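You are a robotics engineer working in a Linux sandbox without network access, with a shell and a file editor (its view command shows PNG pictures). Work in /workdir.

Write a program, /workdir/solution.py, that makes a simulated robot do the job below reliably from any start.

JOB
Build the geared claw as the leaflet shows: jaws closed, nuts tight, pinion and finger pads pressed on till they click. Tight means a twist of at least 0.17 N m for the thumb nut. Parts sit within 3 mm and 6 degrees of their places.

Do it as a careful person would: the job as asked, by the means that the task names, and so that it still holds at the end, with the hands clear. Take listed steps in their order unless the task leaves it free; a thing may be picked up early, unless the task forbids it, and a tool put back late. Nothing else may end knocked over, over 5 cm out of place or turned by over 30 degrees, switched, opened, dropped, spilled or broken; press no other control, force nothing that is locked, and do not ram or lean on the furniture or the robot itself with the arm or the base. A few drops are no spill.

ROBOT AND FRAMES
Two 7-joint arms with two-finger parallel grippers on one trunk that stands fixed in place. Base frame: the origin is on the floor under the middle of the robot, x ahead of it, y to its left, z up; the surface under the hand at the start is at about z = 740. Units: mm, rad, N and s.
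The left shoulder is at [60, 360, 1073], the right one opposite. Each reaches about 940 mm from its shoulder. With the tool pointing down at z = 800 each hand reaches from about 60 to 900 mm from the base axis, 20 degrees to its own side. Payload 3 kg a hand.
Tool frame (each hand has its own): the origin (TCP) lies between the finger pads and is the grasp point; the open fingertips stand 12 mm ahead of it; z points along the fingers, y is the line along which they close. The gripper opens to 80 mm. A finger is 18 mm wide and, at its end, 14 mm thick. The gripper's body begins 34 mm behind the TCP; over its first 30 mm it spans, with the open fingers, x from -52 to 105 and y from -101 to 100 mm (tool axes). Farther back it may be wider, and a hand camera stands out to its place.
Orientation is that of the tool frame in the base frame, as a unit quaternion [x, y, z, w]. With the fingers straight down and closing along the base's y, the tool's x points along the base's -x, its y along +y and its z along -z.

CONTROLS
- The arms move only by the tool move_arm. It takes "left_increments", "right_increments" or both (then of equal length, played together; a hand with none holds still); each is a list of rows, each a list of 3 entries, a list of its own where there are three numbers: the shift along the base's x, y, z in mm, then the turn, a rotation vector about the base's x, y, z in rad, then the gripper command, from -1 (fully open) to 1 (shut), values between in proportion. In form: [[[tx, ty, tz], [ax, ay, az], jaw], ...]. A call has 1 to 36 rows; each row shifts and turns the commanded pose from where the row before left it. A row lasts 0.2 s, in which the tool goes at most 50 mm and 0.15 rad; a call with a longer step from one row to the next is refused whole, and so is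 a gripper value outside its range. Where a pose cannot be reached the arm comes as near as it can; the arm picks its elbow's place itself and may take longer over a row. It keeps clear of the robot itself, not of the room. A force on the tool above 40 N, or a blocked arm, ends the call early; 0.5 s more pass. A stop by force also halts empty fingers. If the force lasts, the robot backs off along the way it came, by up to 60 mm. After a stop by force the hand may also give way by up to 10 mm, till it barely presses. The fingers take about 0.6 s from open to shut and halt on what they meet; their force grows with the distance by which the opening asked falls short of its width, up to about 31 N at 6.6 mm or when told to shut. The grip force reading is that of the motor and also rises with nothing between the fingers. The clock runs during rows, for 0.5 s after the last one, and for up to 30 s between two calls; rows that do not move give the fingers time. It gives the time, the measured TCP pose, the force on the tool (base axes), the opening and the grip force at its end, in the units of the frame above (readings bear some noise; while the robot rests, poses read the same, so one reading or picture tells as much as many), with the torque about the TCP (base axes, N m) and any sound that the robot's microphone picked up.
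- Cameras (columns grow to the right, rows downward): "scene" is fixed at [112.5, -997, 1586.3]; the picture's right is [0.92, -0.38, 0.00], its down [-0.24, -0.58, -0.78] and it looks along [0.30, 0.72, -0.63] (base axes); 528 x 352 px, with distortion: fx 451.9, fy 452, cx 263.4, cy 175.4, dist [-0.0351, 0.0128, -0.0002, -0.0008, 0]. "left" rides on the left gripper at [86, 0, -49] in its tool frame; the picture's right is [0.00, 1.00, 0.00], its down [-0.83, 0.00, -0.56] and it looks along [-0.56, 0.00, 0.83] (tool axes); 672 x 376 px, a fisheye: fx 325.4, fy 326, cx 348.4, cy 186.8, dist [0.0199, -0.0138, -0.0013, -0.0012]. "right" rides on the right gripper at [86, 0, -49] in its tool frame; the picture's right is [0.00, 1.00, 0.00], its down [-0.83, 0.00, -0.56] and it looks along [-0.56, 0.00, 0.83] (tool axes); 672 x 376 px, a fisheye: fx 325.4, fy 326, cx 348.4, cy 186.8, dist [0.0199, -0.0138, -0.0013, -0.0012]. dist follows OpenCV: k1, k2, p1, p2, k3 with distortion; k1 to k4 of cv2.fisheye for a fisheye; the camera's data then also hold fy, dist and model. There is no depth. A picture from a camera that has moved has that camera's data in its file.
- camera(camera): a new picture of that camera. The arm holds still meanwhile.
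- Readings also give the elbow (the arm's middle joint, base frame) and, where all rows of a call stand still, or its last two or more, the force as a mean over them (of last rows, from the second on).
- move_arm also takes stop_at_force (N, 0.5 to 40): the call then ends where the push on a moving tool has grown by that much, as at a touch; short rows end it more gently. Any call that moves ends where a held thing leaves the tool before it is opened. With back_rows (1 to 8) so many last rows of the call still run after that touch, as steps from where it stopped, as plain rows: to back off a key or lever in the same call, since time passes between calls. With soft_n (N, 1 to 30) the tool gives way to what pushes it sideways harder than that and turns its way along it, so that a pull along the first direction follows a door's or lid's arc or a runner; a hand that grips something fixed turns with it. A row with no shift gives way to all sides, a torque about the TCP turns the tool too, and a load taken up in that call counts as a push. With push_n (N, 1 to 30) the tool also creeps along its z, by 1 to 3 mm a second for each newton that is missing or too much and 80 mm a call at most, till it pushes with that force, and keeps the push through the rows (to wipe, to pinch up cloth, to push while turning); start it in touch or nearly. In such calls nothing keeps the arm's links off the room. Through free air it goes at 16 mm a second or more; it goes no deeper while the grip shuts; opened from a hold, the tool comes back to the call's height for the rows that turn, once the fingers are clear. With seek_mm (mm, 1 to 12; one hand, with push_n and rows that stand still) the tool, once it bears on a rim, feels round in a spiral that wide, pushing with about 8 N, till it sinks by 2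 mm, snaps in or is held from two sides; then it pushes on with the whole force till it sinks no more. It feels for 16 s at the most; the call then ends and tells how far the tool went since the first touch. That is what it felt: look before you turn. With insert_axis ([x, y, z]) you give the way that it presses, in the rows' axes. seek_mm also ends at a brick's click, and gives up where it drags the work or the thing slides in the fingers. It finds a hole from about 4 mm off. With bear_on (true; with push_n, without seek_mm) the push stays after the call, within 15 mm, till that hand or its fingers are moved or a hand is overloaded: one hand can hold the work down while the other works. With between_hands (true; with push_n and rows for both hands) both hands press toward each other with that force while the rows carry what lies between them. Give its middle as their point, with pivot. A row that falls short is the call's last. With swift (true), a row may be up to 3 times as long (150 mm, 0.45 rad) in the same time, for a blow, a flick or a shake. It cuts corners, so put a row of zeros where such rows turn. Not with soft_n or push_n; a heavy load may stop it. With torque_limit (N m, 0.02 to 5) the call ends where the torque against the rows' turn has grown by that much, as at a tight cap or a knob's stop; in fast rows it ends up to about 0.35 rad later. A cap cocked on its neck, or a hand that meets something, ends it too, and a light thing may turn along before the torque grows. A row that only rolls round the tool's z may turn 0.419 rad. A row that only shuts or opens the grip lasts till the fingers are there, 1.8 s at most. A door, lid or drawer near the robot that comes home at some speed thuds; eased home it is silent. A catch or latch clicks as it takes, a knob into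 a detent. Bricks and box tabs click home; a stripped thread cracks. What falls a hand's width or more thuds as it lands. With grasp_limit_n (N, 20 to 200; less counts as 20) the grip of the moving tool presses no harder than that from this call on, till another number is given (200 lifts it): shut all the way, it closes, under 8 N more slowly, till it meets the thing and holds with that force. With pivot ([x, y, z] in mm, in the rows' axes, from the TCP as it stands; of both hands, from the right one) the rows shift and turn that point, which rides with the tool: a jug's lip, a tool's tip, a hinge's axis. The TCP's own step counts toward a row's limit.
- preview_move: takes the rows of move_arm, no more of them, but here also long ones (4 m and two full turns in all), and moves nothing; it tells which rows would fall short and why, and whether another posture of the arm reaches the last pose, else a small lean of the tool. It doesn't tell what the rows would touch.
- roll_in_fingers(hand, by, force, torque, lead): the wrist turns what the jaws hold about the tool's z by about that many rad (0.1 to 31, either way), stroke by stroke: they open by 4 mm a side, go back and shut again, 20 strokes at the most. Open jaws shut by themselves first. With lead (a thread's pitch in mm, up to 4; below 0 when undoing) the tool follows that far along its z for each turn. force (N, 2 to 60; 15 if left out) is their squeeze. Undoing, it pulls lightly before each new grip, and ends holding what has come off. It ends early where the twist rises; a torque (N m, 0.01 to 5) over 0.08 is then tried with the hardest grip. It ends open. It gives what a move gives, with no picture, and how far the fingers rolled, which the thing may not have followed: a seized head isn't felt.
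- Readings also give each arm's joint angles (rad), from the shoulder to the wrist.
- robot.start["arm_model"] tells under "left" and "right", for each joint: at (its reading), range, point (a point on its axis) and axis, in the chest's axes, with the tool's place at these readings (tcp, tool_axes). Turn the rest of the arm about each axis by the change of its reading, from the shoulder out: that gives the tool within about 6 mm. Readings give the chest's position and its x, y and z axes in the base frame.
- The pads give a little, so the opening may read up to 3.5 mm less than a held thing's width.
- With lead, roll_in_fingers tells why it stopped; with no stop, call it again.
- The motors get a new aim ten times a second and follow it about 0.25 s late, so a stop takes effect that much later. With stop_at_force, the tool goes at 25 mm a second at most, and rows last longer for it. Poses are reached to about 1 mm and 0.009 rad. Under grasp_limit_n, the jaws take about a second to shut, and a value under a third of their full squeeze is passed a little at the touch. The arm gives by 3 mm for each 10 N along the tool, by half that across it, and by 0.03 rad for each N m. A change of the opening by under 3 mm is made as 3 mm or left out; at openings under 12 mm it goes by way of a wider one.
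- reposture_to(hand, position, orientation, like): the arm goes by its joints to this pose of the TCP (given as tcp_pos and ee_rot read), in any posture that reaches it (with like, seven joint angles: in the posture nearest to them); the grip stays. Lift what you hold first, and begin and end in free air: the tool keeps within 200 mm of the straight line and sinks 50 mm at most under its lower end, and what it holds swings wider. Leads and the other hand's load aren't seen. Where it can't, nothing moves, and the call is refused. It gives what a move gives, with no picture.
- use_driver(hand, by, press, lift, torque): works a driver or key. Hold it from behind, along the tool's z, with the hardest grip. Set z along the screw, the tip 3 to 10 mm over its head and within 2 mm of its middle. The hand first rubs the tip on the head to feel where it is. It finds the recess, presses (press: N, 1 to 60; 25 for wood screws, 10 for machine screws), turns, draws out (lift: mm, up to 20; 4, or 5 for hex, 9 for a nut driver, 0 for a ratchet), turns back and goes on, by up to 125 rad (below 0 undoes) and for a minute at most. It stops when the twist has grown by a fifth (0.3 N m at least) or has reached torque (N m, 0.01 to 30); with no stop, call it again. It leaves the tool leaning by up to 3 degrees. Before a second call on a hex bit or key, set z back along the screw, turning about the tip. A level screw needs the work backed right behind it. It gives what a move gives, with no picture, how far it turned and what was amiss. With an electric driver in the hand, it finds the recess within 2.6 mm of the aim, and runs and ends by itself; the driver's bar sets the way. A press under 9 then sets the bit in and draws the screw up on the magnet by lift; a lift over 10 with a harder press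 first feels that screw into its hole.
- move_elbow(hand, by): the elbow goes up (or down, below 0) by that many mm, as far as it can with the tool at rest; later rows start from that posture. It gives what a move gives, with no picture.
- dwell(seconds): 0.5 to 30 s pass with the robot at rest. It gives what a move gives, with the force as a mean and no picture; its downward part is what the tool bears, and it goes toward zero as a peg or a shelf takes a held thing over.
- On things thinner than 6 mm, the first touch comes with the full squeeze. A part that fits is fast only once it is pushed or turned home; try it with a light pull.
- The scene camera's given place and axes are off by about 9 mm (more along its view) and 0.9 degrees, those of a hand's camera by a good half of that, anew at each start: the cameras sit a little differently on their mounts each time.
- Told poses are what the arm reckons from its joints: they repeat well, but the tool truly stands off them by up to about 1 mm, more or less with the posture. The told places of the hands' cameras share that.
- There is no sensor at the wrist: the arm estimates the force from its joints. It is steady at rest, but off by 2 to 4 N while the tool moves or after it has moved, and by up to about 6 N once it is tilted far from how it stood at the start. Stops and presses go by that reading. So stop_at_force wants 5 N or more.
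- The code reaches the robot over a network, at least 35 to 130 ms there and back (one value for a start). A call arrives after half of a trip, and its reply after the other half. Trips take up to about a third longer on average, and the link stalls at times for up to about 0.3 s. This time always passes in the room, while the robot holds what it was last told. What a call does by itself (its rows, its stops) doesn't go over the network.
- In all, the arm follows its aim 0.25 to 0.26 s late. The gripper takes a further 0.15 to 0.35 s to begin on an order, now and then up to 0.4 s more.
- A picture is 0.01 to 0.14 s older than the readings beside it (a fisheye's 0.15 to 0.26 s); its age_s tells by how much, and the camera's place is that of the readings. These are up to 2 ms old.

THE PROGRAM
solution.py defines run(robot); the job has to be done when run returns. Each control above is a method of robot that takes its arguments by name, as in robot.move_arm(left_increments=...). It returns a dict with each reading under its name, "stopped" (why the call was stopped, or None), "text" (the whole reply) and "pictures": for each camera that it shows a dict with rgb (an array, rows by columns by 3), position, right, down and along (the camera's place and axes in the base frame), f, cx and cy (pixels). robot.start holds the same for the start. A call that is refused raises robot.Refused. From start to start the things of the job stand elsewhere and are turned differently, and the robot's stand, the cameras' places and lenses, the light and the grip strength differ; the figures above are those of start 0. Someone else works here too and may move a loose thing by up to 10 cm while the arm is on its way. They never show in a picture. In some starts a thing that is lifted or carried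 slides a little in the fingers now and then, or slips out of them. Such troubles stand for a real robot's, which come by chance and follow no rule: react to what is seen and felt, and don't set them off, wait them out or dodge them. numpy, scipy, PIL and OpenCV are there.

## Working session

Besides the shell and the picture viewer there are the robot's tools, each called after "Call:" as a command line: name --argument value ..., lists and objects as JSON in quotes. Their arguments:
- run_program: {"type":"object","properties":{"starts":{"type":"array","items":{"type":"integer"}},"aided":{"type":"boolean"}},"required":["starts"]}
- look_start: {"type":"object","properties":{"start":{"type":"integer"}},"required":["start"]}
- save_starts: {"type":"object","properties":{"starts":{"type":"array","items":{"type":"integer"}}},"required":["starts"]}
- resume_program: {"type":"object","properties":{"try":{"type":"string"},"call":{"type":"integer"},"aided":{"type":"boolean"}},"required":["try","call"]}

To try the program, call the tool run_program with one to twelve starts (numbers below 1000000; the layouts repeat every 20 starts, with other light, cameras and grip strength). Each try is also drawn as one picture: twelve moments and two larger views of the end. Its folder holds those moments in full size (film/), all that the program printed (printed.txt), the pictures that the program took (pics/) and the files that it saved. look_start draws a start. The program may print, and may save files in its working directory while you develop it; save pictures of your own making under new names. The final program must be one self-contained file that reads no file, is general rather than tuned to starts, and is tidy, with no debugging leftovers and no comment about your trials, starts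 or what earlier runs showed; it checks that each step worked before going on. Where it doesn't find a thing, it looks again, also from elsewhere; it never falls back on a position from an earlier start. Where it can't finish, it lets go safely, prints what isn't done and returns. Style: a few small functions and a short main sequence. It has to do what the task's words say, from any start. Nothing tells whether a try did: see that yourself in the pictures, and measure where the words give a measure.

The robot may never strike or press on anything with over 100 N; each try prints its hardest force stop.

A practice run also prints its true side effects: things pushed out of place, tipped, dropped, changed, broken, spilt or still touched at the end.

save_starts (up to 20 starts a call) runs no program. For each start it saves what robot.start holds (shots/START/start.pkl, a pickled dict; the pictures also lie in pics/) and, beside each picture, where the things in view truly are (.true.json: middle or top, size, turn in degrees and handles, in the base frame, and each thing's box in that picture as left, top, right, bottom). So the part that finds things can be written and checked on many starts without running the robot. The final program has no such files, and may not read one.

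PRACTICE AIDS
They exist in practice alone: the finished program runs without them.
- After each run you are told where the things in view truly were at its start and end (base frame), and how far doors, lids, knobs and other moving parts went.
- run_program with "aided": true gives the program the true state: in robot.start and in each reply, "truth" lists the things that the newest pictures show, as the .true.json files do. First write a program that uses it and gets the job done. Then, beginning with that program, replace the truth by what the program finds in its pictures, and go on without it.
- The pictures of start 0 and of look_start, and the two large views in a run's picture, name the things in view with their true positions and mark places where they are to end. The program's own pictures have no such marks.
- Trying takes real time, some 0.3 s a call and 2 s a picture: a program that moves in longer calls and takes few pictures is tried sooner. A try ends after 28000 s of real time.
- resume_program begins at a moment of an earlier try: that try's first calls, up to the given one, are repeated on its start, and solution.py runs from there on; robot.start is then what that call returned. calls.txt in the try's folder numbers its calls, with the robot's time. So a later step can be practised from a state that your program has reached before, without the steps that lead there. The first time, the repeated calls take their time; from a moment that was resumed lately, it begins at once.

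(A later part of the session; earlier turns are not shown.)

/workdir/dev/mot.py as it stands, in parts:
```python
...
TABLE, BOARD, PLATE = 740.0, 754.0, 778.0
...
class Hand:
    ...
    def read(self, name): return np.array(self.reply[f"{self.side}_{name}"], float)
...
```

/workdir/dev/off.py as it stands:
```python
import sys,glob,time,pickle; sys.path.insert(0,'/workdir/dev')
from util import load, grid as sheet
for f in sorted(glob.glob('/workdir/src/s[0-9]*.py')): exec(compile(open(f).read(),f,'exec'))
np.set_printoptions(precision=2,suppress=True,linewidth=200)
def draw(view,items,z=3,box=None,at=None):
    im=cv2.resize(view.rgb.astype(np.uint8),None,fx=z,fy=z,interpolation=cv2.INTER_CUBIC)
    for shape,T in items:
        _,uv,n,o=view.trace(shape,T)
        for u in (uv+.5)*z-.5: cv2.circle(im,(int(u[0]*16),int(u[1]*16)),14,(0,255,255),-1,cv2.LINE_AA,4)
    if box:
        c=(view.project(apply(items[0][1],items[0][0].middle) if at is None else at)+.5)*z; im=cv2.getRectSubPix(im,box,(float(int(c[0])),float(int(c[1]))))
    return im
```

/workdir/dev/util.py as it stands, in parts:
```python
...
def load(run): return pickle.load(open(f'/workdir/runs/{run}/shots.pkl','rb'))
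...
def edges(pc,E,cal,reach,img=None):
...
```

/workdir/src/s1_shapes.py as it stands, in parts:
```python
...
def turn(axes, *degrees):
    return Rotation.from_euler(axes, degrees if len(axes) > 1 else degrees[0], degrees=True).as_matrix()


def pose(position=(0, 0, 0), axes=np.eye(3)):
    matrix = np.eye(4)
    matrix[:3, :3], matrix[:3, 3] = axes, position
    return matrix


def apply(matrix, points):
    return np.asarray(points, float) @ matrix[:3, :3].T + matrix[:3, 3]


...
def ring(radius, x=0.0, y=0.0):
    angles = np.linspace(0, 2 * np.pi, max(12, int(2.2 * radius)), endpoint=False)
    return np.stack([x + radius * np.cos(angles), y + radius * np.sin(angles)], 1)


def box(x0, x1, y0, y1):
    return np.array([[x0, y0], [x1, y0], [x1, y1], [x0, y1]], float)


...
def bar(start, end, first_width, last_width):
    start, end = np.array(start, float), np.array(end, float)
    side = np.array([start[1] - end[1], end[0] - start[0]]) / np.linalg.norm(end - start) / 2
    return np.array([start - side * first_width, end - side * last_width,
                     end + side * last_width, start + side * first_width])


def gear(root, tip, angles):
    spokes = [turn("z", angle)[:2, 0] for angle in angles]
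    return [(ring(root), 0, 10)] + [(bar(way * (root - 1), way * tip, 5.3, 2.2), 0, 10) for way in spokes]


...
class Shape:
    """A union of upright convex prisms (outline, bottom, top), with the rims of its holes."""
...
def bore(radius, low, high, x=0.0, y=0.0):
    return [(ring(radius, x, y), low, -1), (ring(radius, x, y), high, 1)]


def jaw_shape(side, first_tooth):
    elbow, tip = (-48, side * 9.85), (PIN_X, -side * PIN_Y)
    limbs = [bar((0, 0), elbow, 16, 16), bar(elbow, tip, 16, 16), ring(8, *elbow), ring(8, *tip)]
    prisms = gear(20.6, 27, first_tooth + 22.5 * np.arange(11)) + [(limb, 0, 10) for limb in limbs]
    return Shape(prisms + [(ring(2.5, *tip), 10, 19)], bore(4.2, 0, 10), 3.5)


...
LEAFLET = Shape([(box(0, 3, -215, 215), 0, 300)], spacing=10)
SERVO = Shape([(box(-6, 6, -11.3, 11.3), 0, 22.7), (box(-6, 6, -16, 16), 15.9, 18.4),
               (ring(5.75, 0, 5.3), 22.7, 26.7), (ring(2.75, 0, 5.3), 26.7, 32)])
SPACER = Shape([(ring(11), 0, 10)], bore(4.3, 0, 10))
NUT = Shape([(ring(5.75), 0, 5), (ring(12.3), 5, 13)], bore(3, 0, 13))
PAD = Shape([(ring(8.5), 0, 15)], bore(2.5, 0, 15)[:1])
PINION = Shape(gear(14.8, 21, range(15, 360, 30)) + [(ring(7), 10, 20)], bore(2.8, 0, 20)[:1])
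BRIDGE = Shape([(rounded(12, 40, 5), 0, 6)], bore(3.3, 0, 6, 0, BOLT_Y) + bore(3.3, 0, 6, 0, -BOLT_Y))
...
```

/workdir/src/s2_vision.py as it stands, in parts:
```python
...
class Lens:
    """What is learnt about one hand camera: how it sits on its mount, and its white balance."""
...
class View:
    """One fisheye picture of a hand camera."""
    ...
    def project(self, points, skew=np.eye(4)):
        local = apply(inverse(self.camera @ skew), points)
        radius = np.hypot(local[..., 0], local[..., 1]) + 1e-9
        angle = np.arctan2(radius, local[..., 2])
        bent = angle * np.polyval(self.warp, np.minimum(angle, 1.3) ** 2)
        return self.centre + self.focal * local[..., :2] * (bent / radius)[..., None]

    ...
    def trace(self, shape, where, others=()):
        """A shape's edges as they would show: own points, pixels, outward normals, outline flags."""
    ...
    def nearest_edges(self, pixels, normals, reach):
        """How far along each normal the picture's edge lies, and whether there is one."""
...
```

View /workdir/v/b.png

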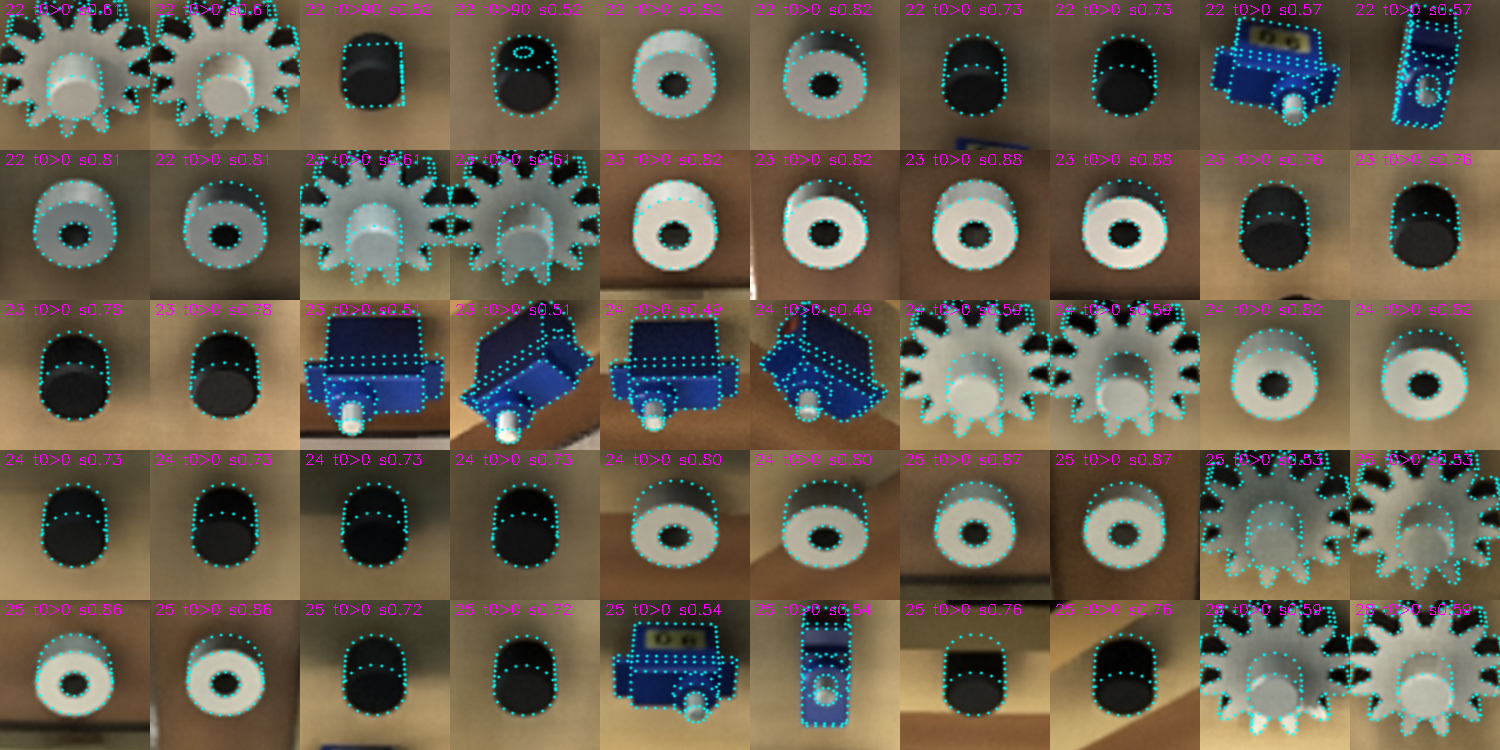

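View /workdir/v/a.png

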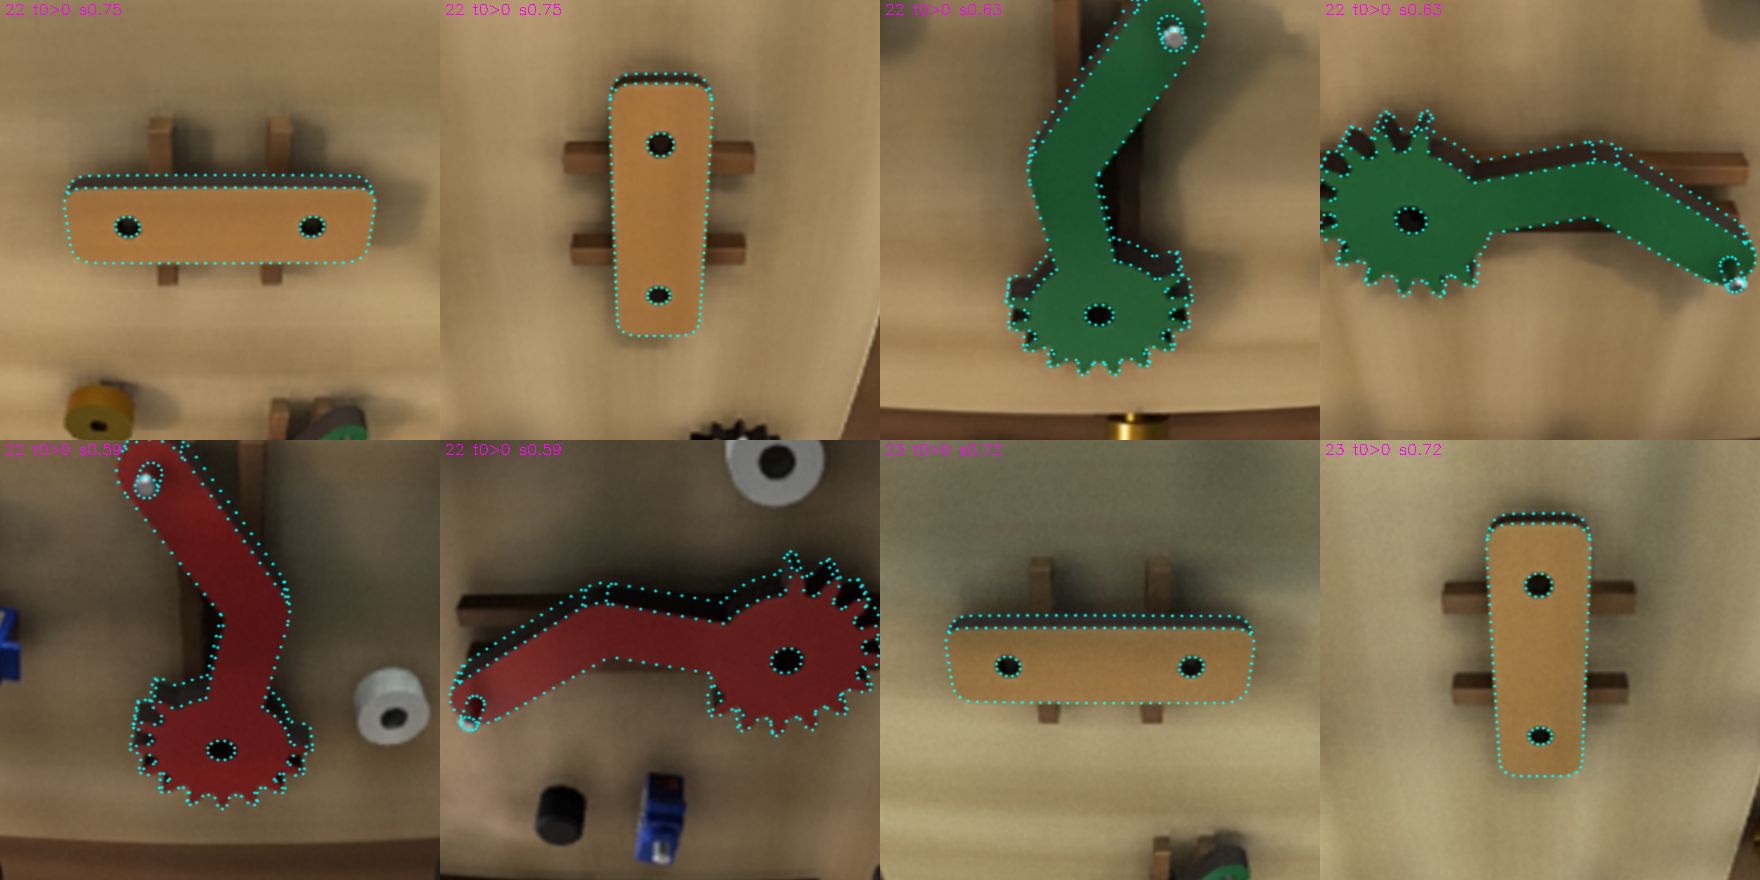

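```bash
cd /workdir; cat > /tmp/b.py <<'E'
exec(open('/workdir/dev/off.py').read())
K={'micro servo':SERVOS,'nylon spacer':SPACERS,'thumb nut':NUTS,'finger pad':PADS,'white pinion':PINIONS,'bridge plate':BRIDGES,'red jaw':RED_JAWS,'green jaw':GREEN_JAWS}
cals=pickle.load(open('dev/cals.pkl','rb'))
acc={}; zs={}; ims=[]
for r in sorted(glob.glob('runs/009_*')):
    S=load(r[5:]); C=[s for s in S if 'target' in s]
    for a,b in zip(C[::2],C[1::2]):
        if (r[5:],a['side']) not in cals or a['target']['tilt']: continue
        L=Lens(); L.skew,B=cals[r[5:],a['side']]; k=K[a['tag']]; t=a['target']; c=np.array(t['centre'],float); sh=k.shape
        V=[View(s,s['tcp'],s['w'],L) for s in (a,b)]; R=turn('z',t['yaw']+90)
        T=pose(c-R@sh.middle,R); T[2,3]=t['foot_top_z'][0]+B[2,3]-778; O=[(BASE,B),(BOARD,B)]
        T=fit(sh,T,V,(2,2,0,0,0,2),O)
        zs.setdefault(k.name,[]).append(fit(sh,T,V,(2,2,2,0,0,2),O)[2,3]-T[2,3])
        if k is PADS and len(ims)<8:
            for v in V:
                v2=View(a if v is V[0] else b,v.tool[:3,3],80,L); v2.rgb=np.clip(v2.rgb*3.5,0,255); ims.append(draw(v2,[(sh,T)],6,(380,380)))
        for v in V:
            p,uv,n,o=v.trace(sh,T,O); d,f=v.nearest_edges(uv,n,2)
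            for pi,u,ni,di,fi in zip(p,uv,n,d,f):
                if not fi: continue
                i=np.argmin(np.linalg.norm(sh.edges[:,0]-pi,axis=1)); e=sh.edges[i]
                out=e[2] if not sh.rim[i] else np.cross(e[1],UP)
                j=[((v.project(apply(T,pi+0.1*w))-u)*ni).sum()*10 for w in (out,UP)]
                rr=np.hypot(*pi[:2]); lev='side' if e[1][2]>.5 else f'z{pi[2]:.1f}'
                if k in(RED_JAWS,GREEN_JAWS): g='rim' if sh.rim[i] else 'pin' if np.hypot(pi[0]-PIN_X,abs(pi[1])-PIN_Y)<3 else 'root' if rr<20.8 else 'flank' if rr<26.5 else 'tip' if rr<27.3 else 'arm'
                elif k is PINIONS: g='hub' if rr<8 else 'root' if rr<15 else 'flank' if rr<20.5 else 'tip'
                elif k in(SERVOS,BRIDGES): g='rim' if sh.rim[i] else 'x' if abs(out[0])>.99 else 'y' if abs(out[1])>.99 else 'c'
                else: g=f'r{rr:.0f}'
                acc.setdefault((k.name[-3:] if 'jaw' in k.name else k.name,g,lev),[]).append([*j,di])
for k in sorted(acc):
    A=np.array(acc[k])
    if len(A)<40: continue
    r=least_squares(lambda x:np.r_[A[:,:2]@x-A[:,2],x*.5],np.zeros(2),loss='cauchy',f_scale=.4)
    print(*k,len(A),r.x,np.median(abs(r.fun)).round(2))
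print({k:(np.mean(v).round(2),np.std(v).round(2)) for k,v in zs.items()})
sheet(ims,4,'v/a.png')
E
python3 /tmp/b.py | sed 's/np.float64//g' | paste - -
```

```text
bridge c side 74 [0.02 0.  ] 0.39	bridge c z0.0 118 [0.1  0.27] 0.2
bridge c z6.0 283 [ 0.06 -0.14] 0.25	bridge rim z6.0 576 [ 0.01 -0.09] 0.2
bridge x z0.0 217 [-0.08 -0.36] 0.32	bridge x z6.0 1329 [ 0.11 -0.08] 0.21
bridge y z0.0 72 [ 0.06 -0.01] 0.26	bridge y z6.0 273 [ 0.11 -0.15] 0.29
finger pad r8 side 480 [-0.06 -0.  ] 0.18	finger pad r8 z0.0 330 [-0.02 -0.15] 0.21
finger pad r8 z15.0 534 [-0.09 -1.49] 0.33	jaw arm side 382 [-0.27 -0.  ] 0.67
jaw arm z0.0 694 [-0.33 -0.41] 0.47	jaw arm z10.0 2178 [ 0.03 -0.45] 0.39
jaw flank z0.0 310 [-0.7   0.09] 0.35	jaw flank z10.0 2079 [ 0.07 -0.45] 0.5
jaw pin side 154 [-0.13 -0.  ] 0.75	jaw pin z10.0 246 [-0.06 -0.75] 0.43
jaw pin z19.0 487 [-0.15 -0.69] 0.54	jaw rim z10.0 527 [ 0.1  -0.38] 0.5
jaw root z0.0 206 [-0.96 -0.2 ] 0.35	jaw root z10.0 858 [-0.35 -0.32] 0.54
jaw tip side 1295 [-0.22  0.01] 0.54	jaw tip z0.0 111 [-0.21  1.11] 0.25
jaw tip z10.0 430 [-0.28 -0.88] 0.41	pinion flank z0.0 452 [-0.27  0.08] 0.44
pinion flank z10.0 1708 [ 0.05 -0.78] 0.43	pinion hub side 176 [-0.25 -0.  ] 0.61
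pinion hub z10.0 142 [-0.02 -0.89] 0.41	pinion hub z20.0 339 [-0.01 -0.88] 0.5
pinion root z10.0 187 [-0.34 -0.77] 0.35	pinion tip side 1400 [-0.57 -0.  ] 0.67
pinion tip z0.0 122 [-0.52  0.49] 0.34	pinion tip z10.0 260 [-0.38 -0.72] 0.36
servo c side 115 [-0.2 -0. ] 0.5	servo c z22.7 93 [ 0.07 -0.04] 0.59
servo c z26.7 294 [-0.37 -0.69] 0.51	servo c z32.0 227 [-0.34 -0.57] 0.6
servo x side 222 [-0.04 -0.  ] 0.3	servo x z0.0 158 [-0.13  0.09] 0.28
servo x z15.9 109 [0.03 0.3 ] 0.41	servo x z18.4 187 [-0.03 -0.51] 0.57
servo x z22.7 272 [-0.15 -0.58] 0.47	servo y side 207 [-0.01 -0.  ] 0.29
servo y z0.0 76 [-0.09  0.2 ] 0.33	servo y z15.9 69 [ 0.04 -0.06] 0.47
servo y z18.4 165 [ 0.07 -0.62] 0.32	servo y z22.7 131 [ 0.11 -0.12] 0.73
spacer r11 side 281 [-0.03  0.  ] 0.36	spacer r11 z0.0 373 [ 0.03 -0.42] 0.23
spacer r11 z10.0 851 [0.19 0.2 ] 0.21	spacer r4 z10.0 430 [0.03 0.23] 0.2
thumb nut r12 side 150 [-0.08  0.  ] 0.36	thumb nut r12 z13.0 646 [ 0.03 -0.16] 0.28
thumb nut r12 z5.0 291 [-0.15 -1.35] 0.32	thumb nut r3 z13.0 312 [ 0.17 -0.09] 0.25
{'pinion': ((-1.34), (0.21)), 'bridge': ((-0.16), (0.13)), 'thumb nut': ((-0.39), (0.26)), 'green jaw': ((-1.07), (0.28)), 'finger pad': ((-1.74), (0.5)), 'spacer': ((0.3), (0.39)), 'servo': ((-0.76), (0.54)), 'red jaw': ((-0.91), (0.44))}	
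```

View /workdir/v/a.png

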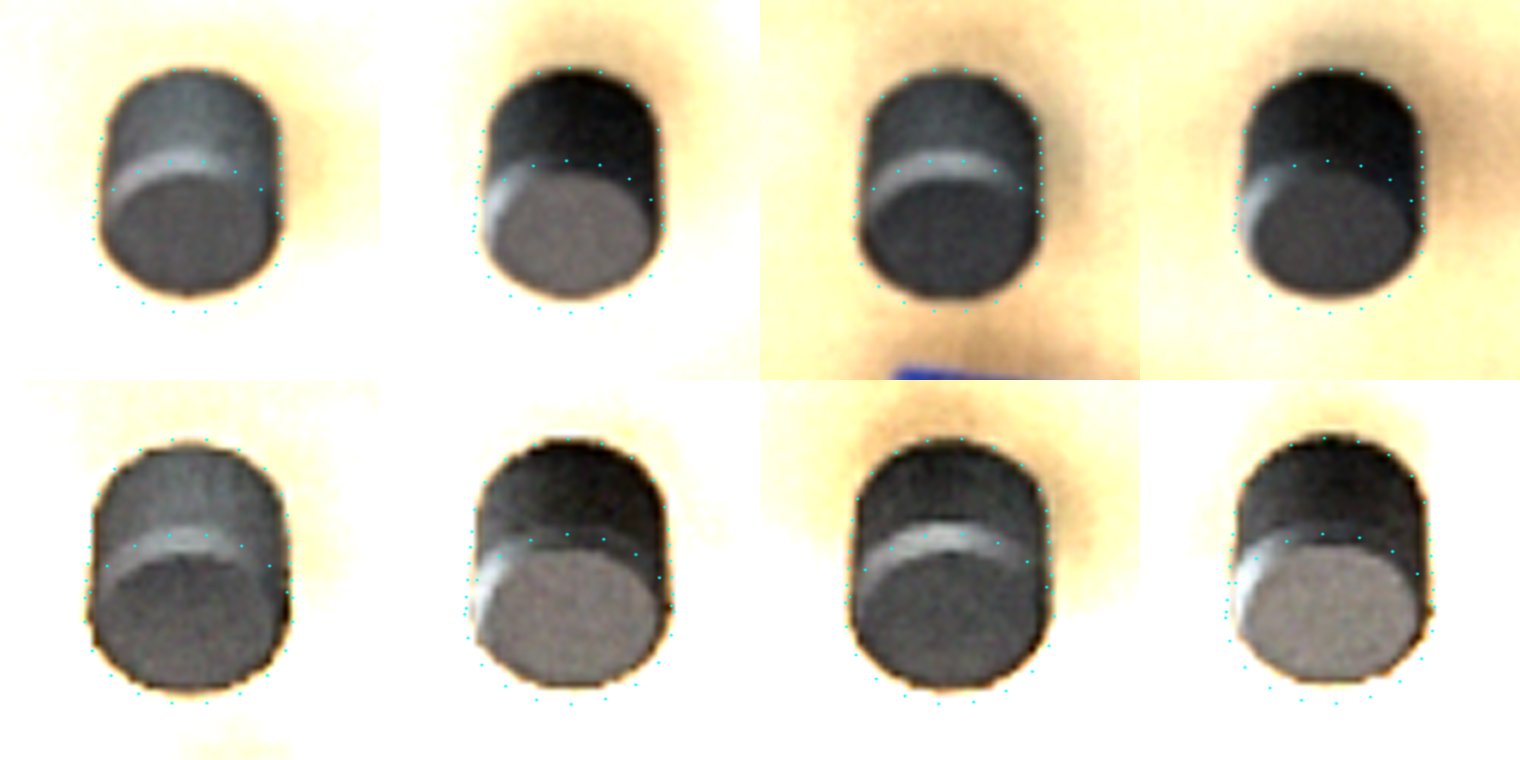

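```bash
cd /workdir/src; python3 - <<'E'
s=open('s1_shapes.py').read()
s=s.replace("[(ring(root), 0, 10)] + [(bar(way * (root - 1), way * tip, 5.3, 2.2), 0, 10) for way in spokes]","[(ring(root), 0, 9)] + [(bar(way * (root - 1), way * tip, 5.3, 2.4), 0, 9) for way in spokes]")
s=s.replace("gear(20.6, 27, first_tooth + 22.5 * np.arange(11)) + [(limb, 0, 10) for limb in limbs]","gear(20.3, 26.7, first_tooth + 22.5 * np.arange(11)) + [(limb, 0, 9) for limb in limbs]")
s=s.replace("[(ring(2.5, *tip), 10, 19)], bore(4.2, 0, 10)","[(ring(2.4, *tip), 9, 18)], bore(4.2, 0, 9)")
s=s.replace("gear(14.8, 21, range(15, 360, 30)) + [(ring(7), 10, 20)]","gear(14.5, 20.6, range(15, 360, 30)) + [(ring(7), 9, 19)]")
s=s.replace("NUT = Shape([(ring(5.75), 0, 5), (ring(12.3), 5, 13)], bore(3, 0, 13))","NUT = Shape([(ring(6), 0, 4), (ring(12.3), 4, 13)], bore(3.15, 0, 13))")
s=s.replace("PAD = Shape([(ring(8.5), 0, 15)]","PAD = Shape([(ring(8.5), 0, 13.5), (ring(7.3), 13.5, 15)]")
s=s.replace("(box(-6, 6, -11.3, 11.3), 0, 22.7), (box(-6, 6, -16, 16), 15.9, 18.4),\n               (ring(5.75, 0, 5.3), 22.7, 26.7), (ring(2.75, 0, 5.3), 26.7, 32)","(box(-6, 6, -11.3, 11.3), 0, 22.3), (box(-6, 6, -16, 16), 16, 18),\n               (ring(5.5, 0, 5.3), 22.3, 26), (ring(2.5, 0, 5.3), 26, 31.5)")
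open('s1_shapes.py','w').write(s)
E
cd ..; sed -i "s/or a\['target'\]\['tilt'\]: continue/or a['target']['tilt'] not in (0,180): continue/; s/^        T=pose(c-R@sh.middle,R); T\[2,3\]=t\['foot_top_z'\]\[0\]+B\[2,3\]-778/        R=R@turn('x',t['tilt']); T=pose(c-R@sh.middle,R); T[2,3]=t['foot_top_z'][t['tilt']>0]+B[2,3]-778/" /tmp/b.py; python3 /tmp/b.py | sed 's/np.float64//g' | grep -v '^bridge\|^spacer'| paste - -
```

```text
finger pad r7 z13.5 179 [-0.26  1.06] 0.37	finger pad r7 z15.0 511 [-0.02  0.14] 0.46
finger pad r8 side 400 [-0.06 -0.  ] 0.21	finger pad r8 z0.0 335 [0.03 0.02] 0.23
finger pad r8 z13.5 578 [ 0.   -0.24] 0.27	jaw arm side 230 [0.07 0.  ] 0.67
jaw arm z0.0 660 [0.08 0.08] 0.42	jaw arm z9.0 2195 [ 0.11 -0.11] 0.27
jaw flank z0.0 325 [-0.34 -0.34] 0.36	jaw flank z9.0 2102 [ 0.06 -0.06] 0.3
jaw pin side 158 [-0.16  0.  ] 0.57	jaw pin z18.0 483 [-0.06  0.23] 0.62
jaw pin z9.0 238 [0.07 0.44] 0.42	jaw rim z9.0 528 [0.16 0.05] 0.27
jaw root z0.0 260 [-0.18 -0.05] 0.36	jaw root z9.0 945 [-0.01  0.01] 0.3
jaw tip side 990 [-0.37  0.  ] 0.42	jaw tip z0.0 113 [-0.12  0.07] 0.22
jaw tip z9.0 483 [-0.11 -0.26] 0.27	pinion flank z0.0 381 [-0.13 -0.07] 0.29
pinion flank z9.0 1152 [ 0.12 -0.18] 0.29	pinion hub side 179 [-0.05 -0.  ] 0.48
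pinion hub z19.0 345 [ 0.09 -0.3 ] 0.36	pinion hub z9.0 152 [ 0.04 -0.27] 0.28
pinion root z0.0 145 [-0.19 -0.32] 0.35	pinion root z9.0 829 [ 0.04 -0.17] 0.25
pinion tip side 1098 [-0.27  0.  ] 0.48	pinion tip z0.0 129 [-0.06  0.07] 0.23
pinion tip z9.0 288 [ 0.04 -0.2 ] 0.27	servo c side 114 [ 0. -0.] 0.45
servo c z22.3 90 [-0.05 -0.45] 0.52	servo c z26.0 303 [-0.1  -0.14] 0.44
servo c z31.5 235 [-0.04 -0.22] 0.44	servo x side 200 [ 0. -0.] 0.33
servo x z0.0 164 [-0.08  0.17] 0.28	servo x z16.0 113 [0.04 0.22] 0.45
servo x z18.0 177 [-0.03 -0.16] 0.49	servo x z22.3 292 [-0.06 -0.44] 0.43
servo y side 187 [-0.02  0.  ] 0.31	servo y z0.0 81 [-0.06  0.31] 0.31
servo y z16.0 76 [ 0.   -0.22] 0.5	servo y z18.0 169 [ 0.06 -0.26] 0.32
servo y z22.3 142 [ 0.23 -0.05] 0.73	thumb nut r12 side 186 [-0.1  0. ] 0.35
thumb nut r12 z13.0 718 [ 0.03 -0.18] 0.27	thumb nut r12 z4.0 461 [ 0.06 -0.01] 0.27
thumb nut r3 z0.0 72 [ 0.01 -0.07] 0.15	thumb nut r3 z13.0 312 [ 0.03 -0.13] 0.23
thumb nut r6 z0.0 43 [1.04 0.09] 0.15	{'pinion': ((-0.2), (0.21)), 'bridge': ((-0.16), (0.13)), 'thumb nut': ((-0.23), (0.28)), 'green jaw': ((-0.12), (0.27)), 'finger pad': ((-0.11), (0.46)), 'spacer': ((0.31), (0.38)), 'servo': ((-0.32), (0.44)), 'red jaw': ((-0.01), (0.48))}
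```

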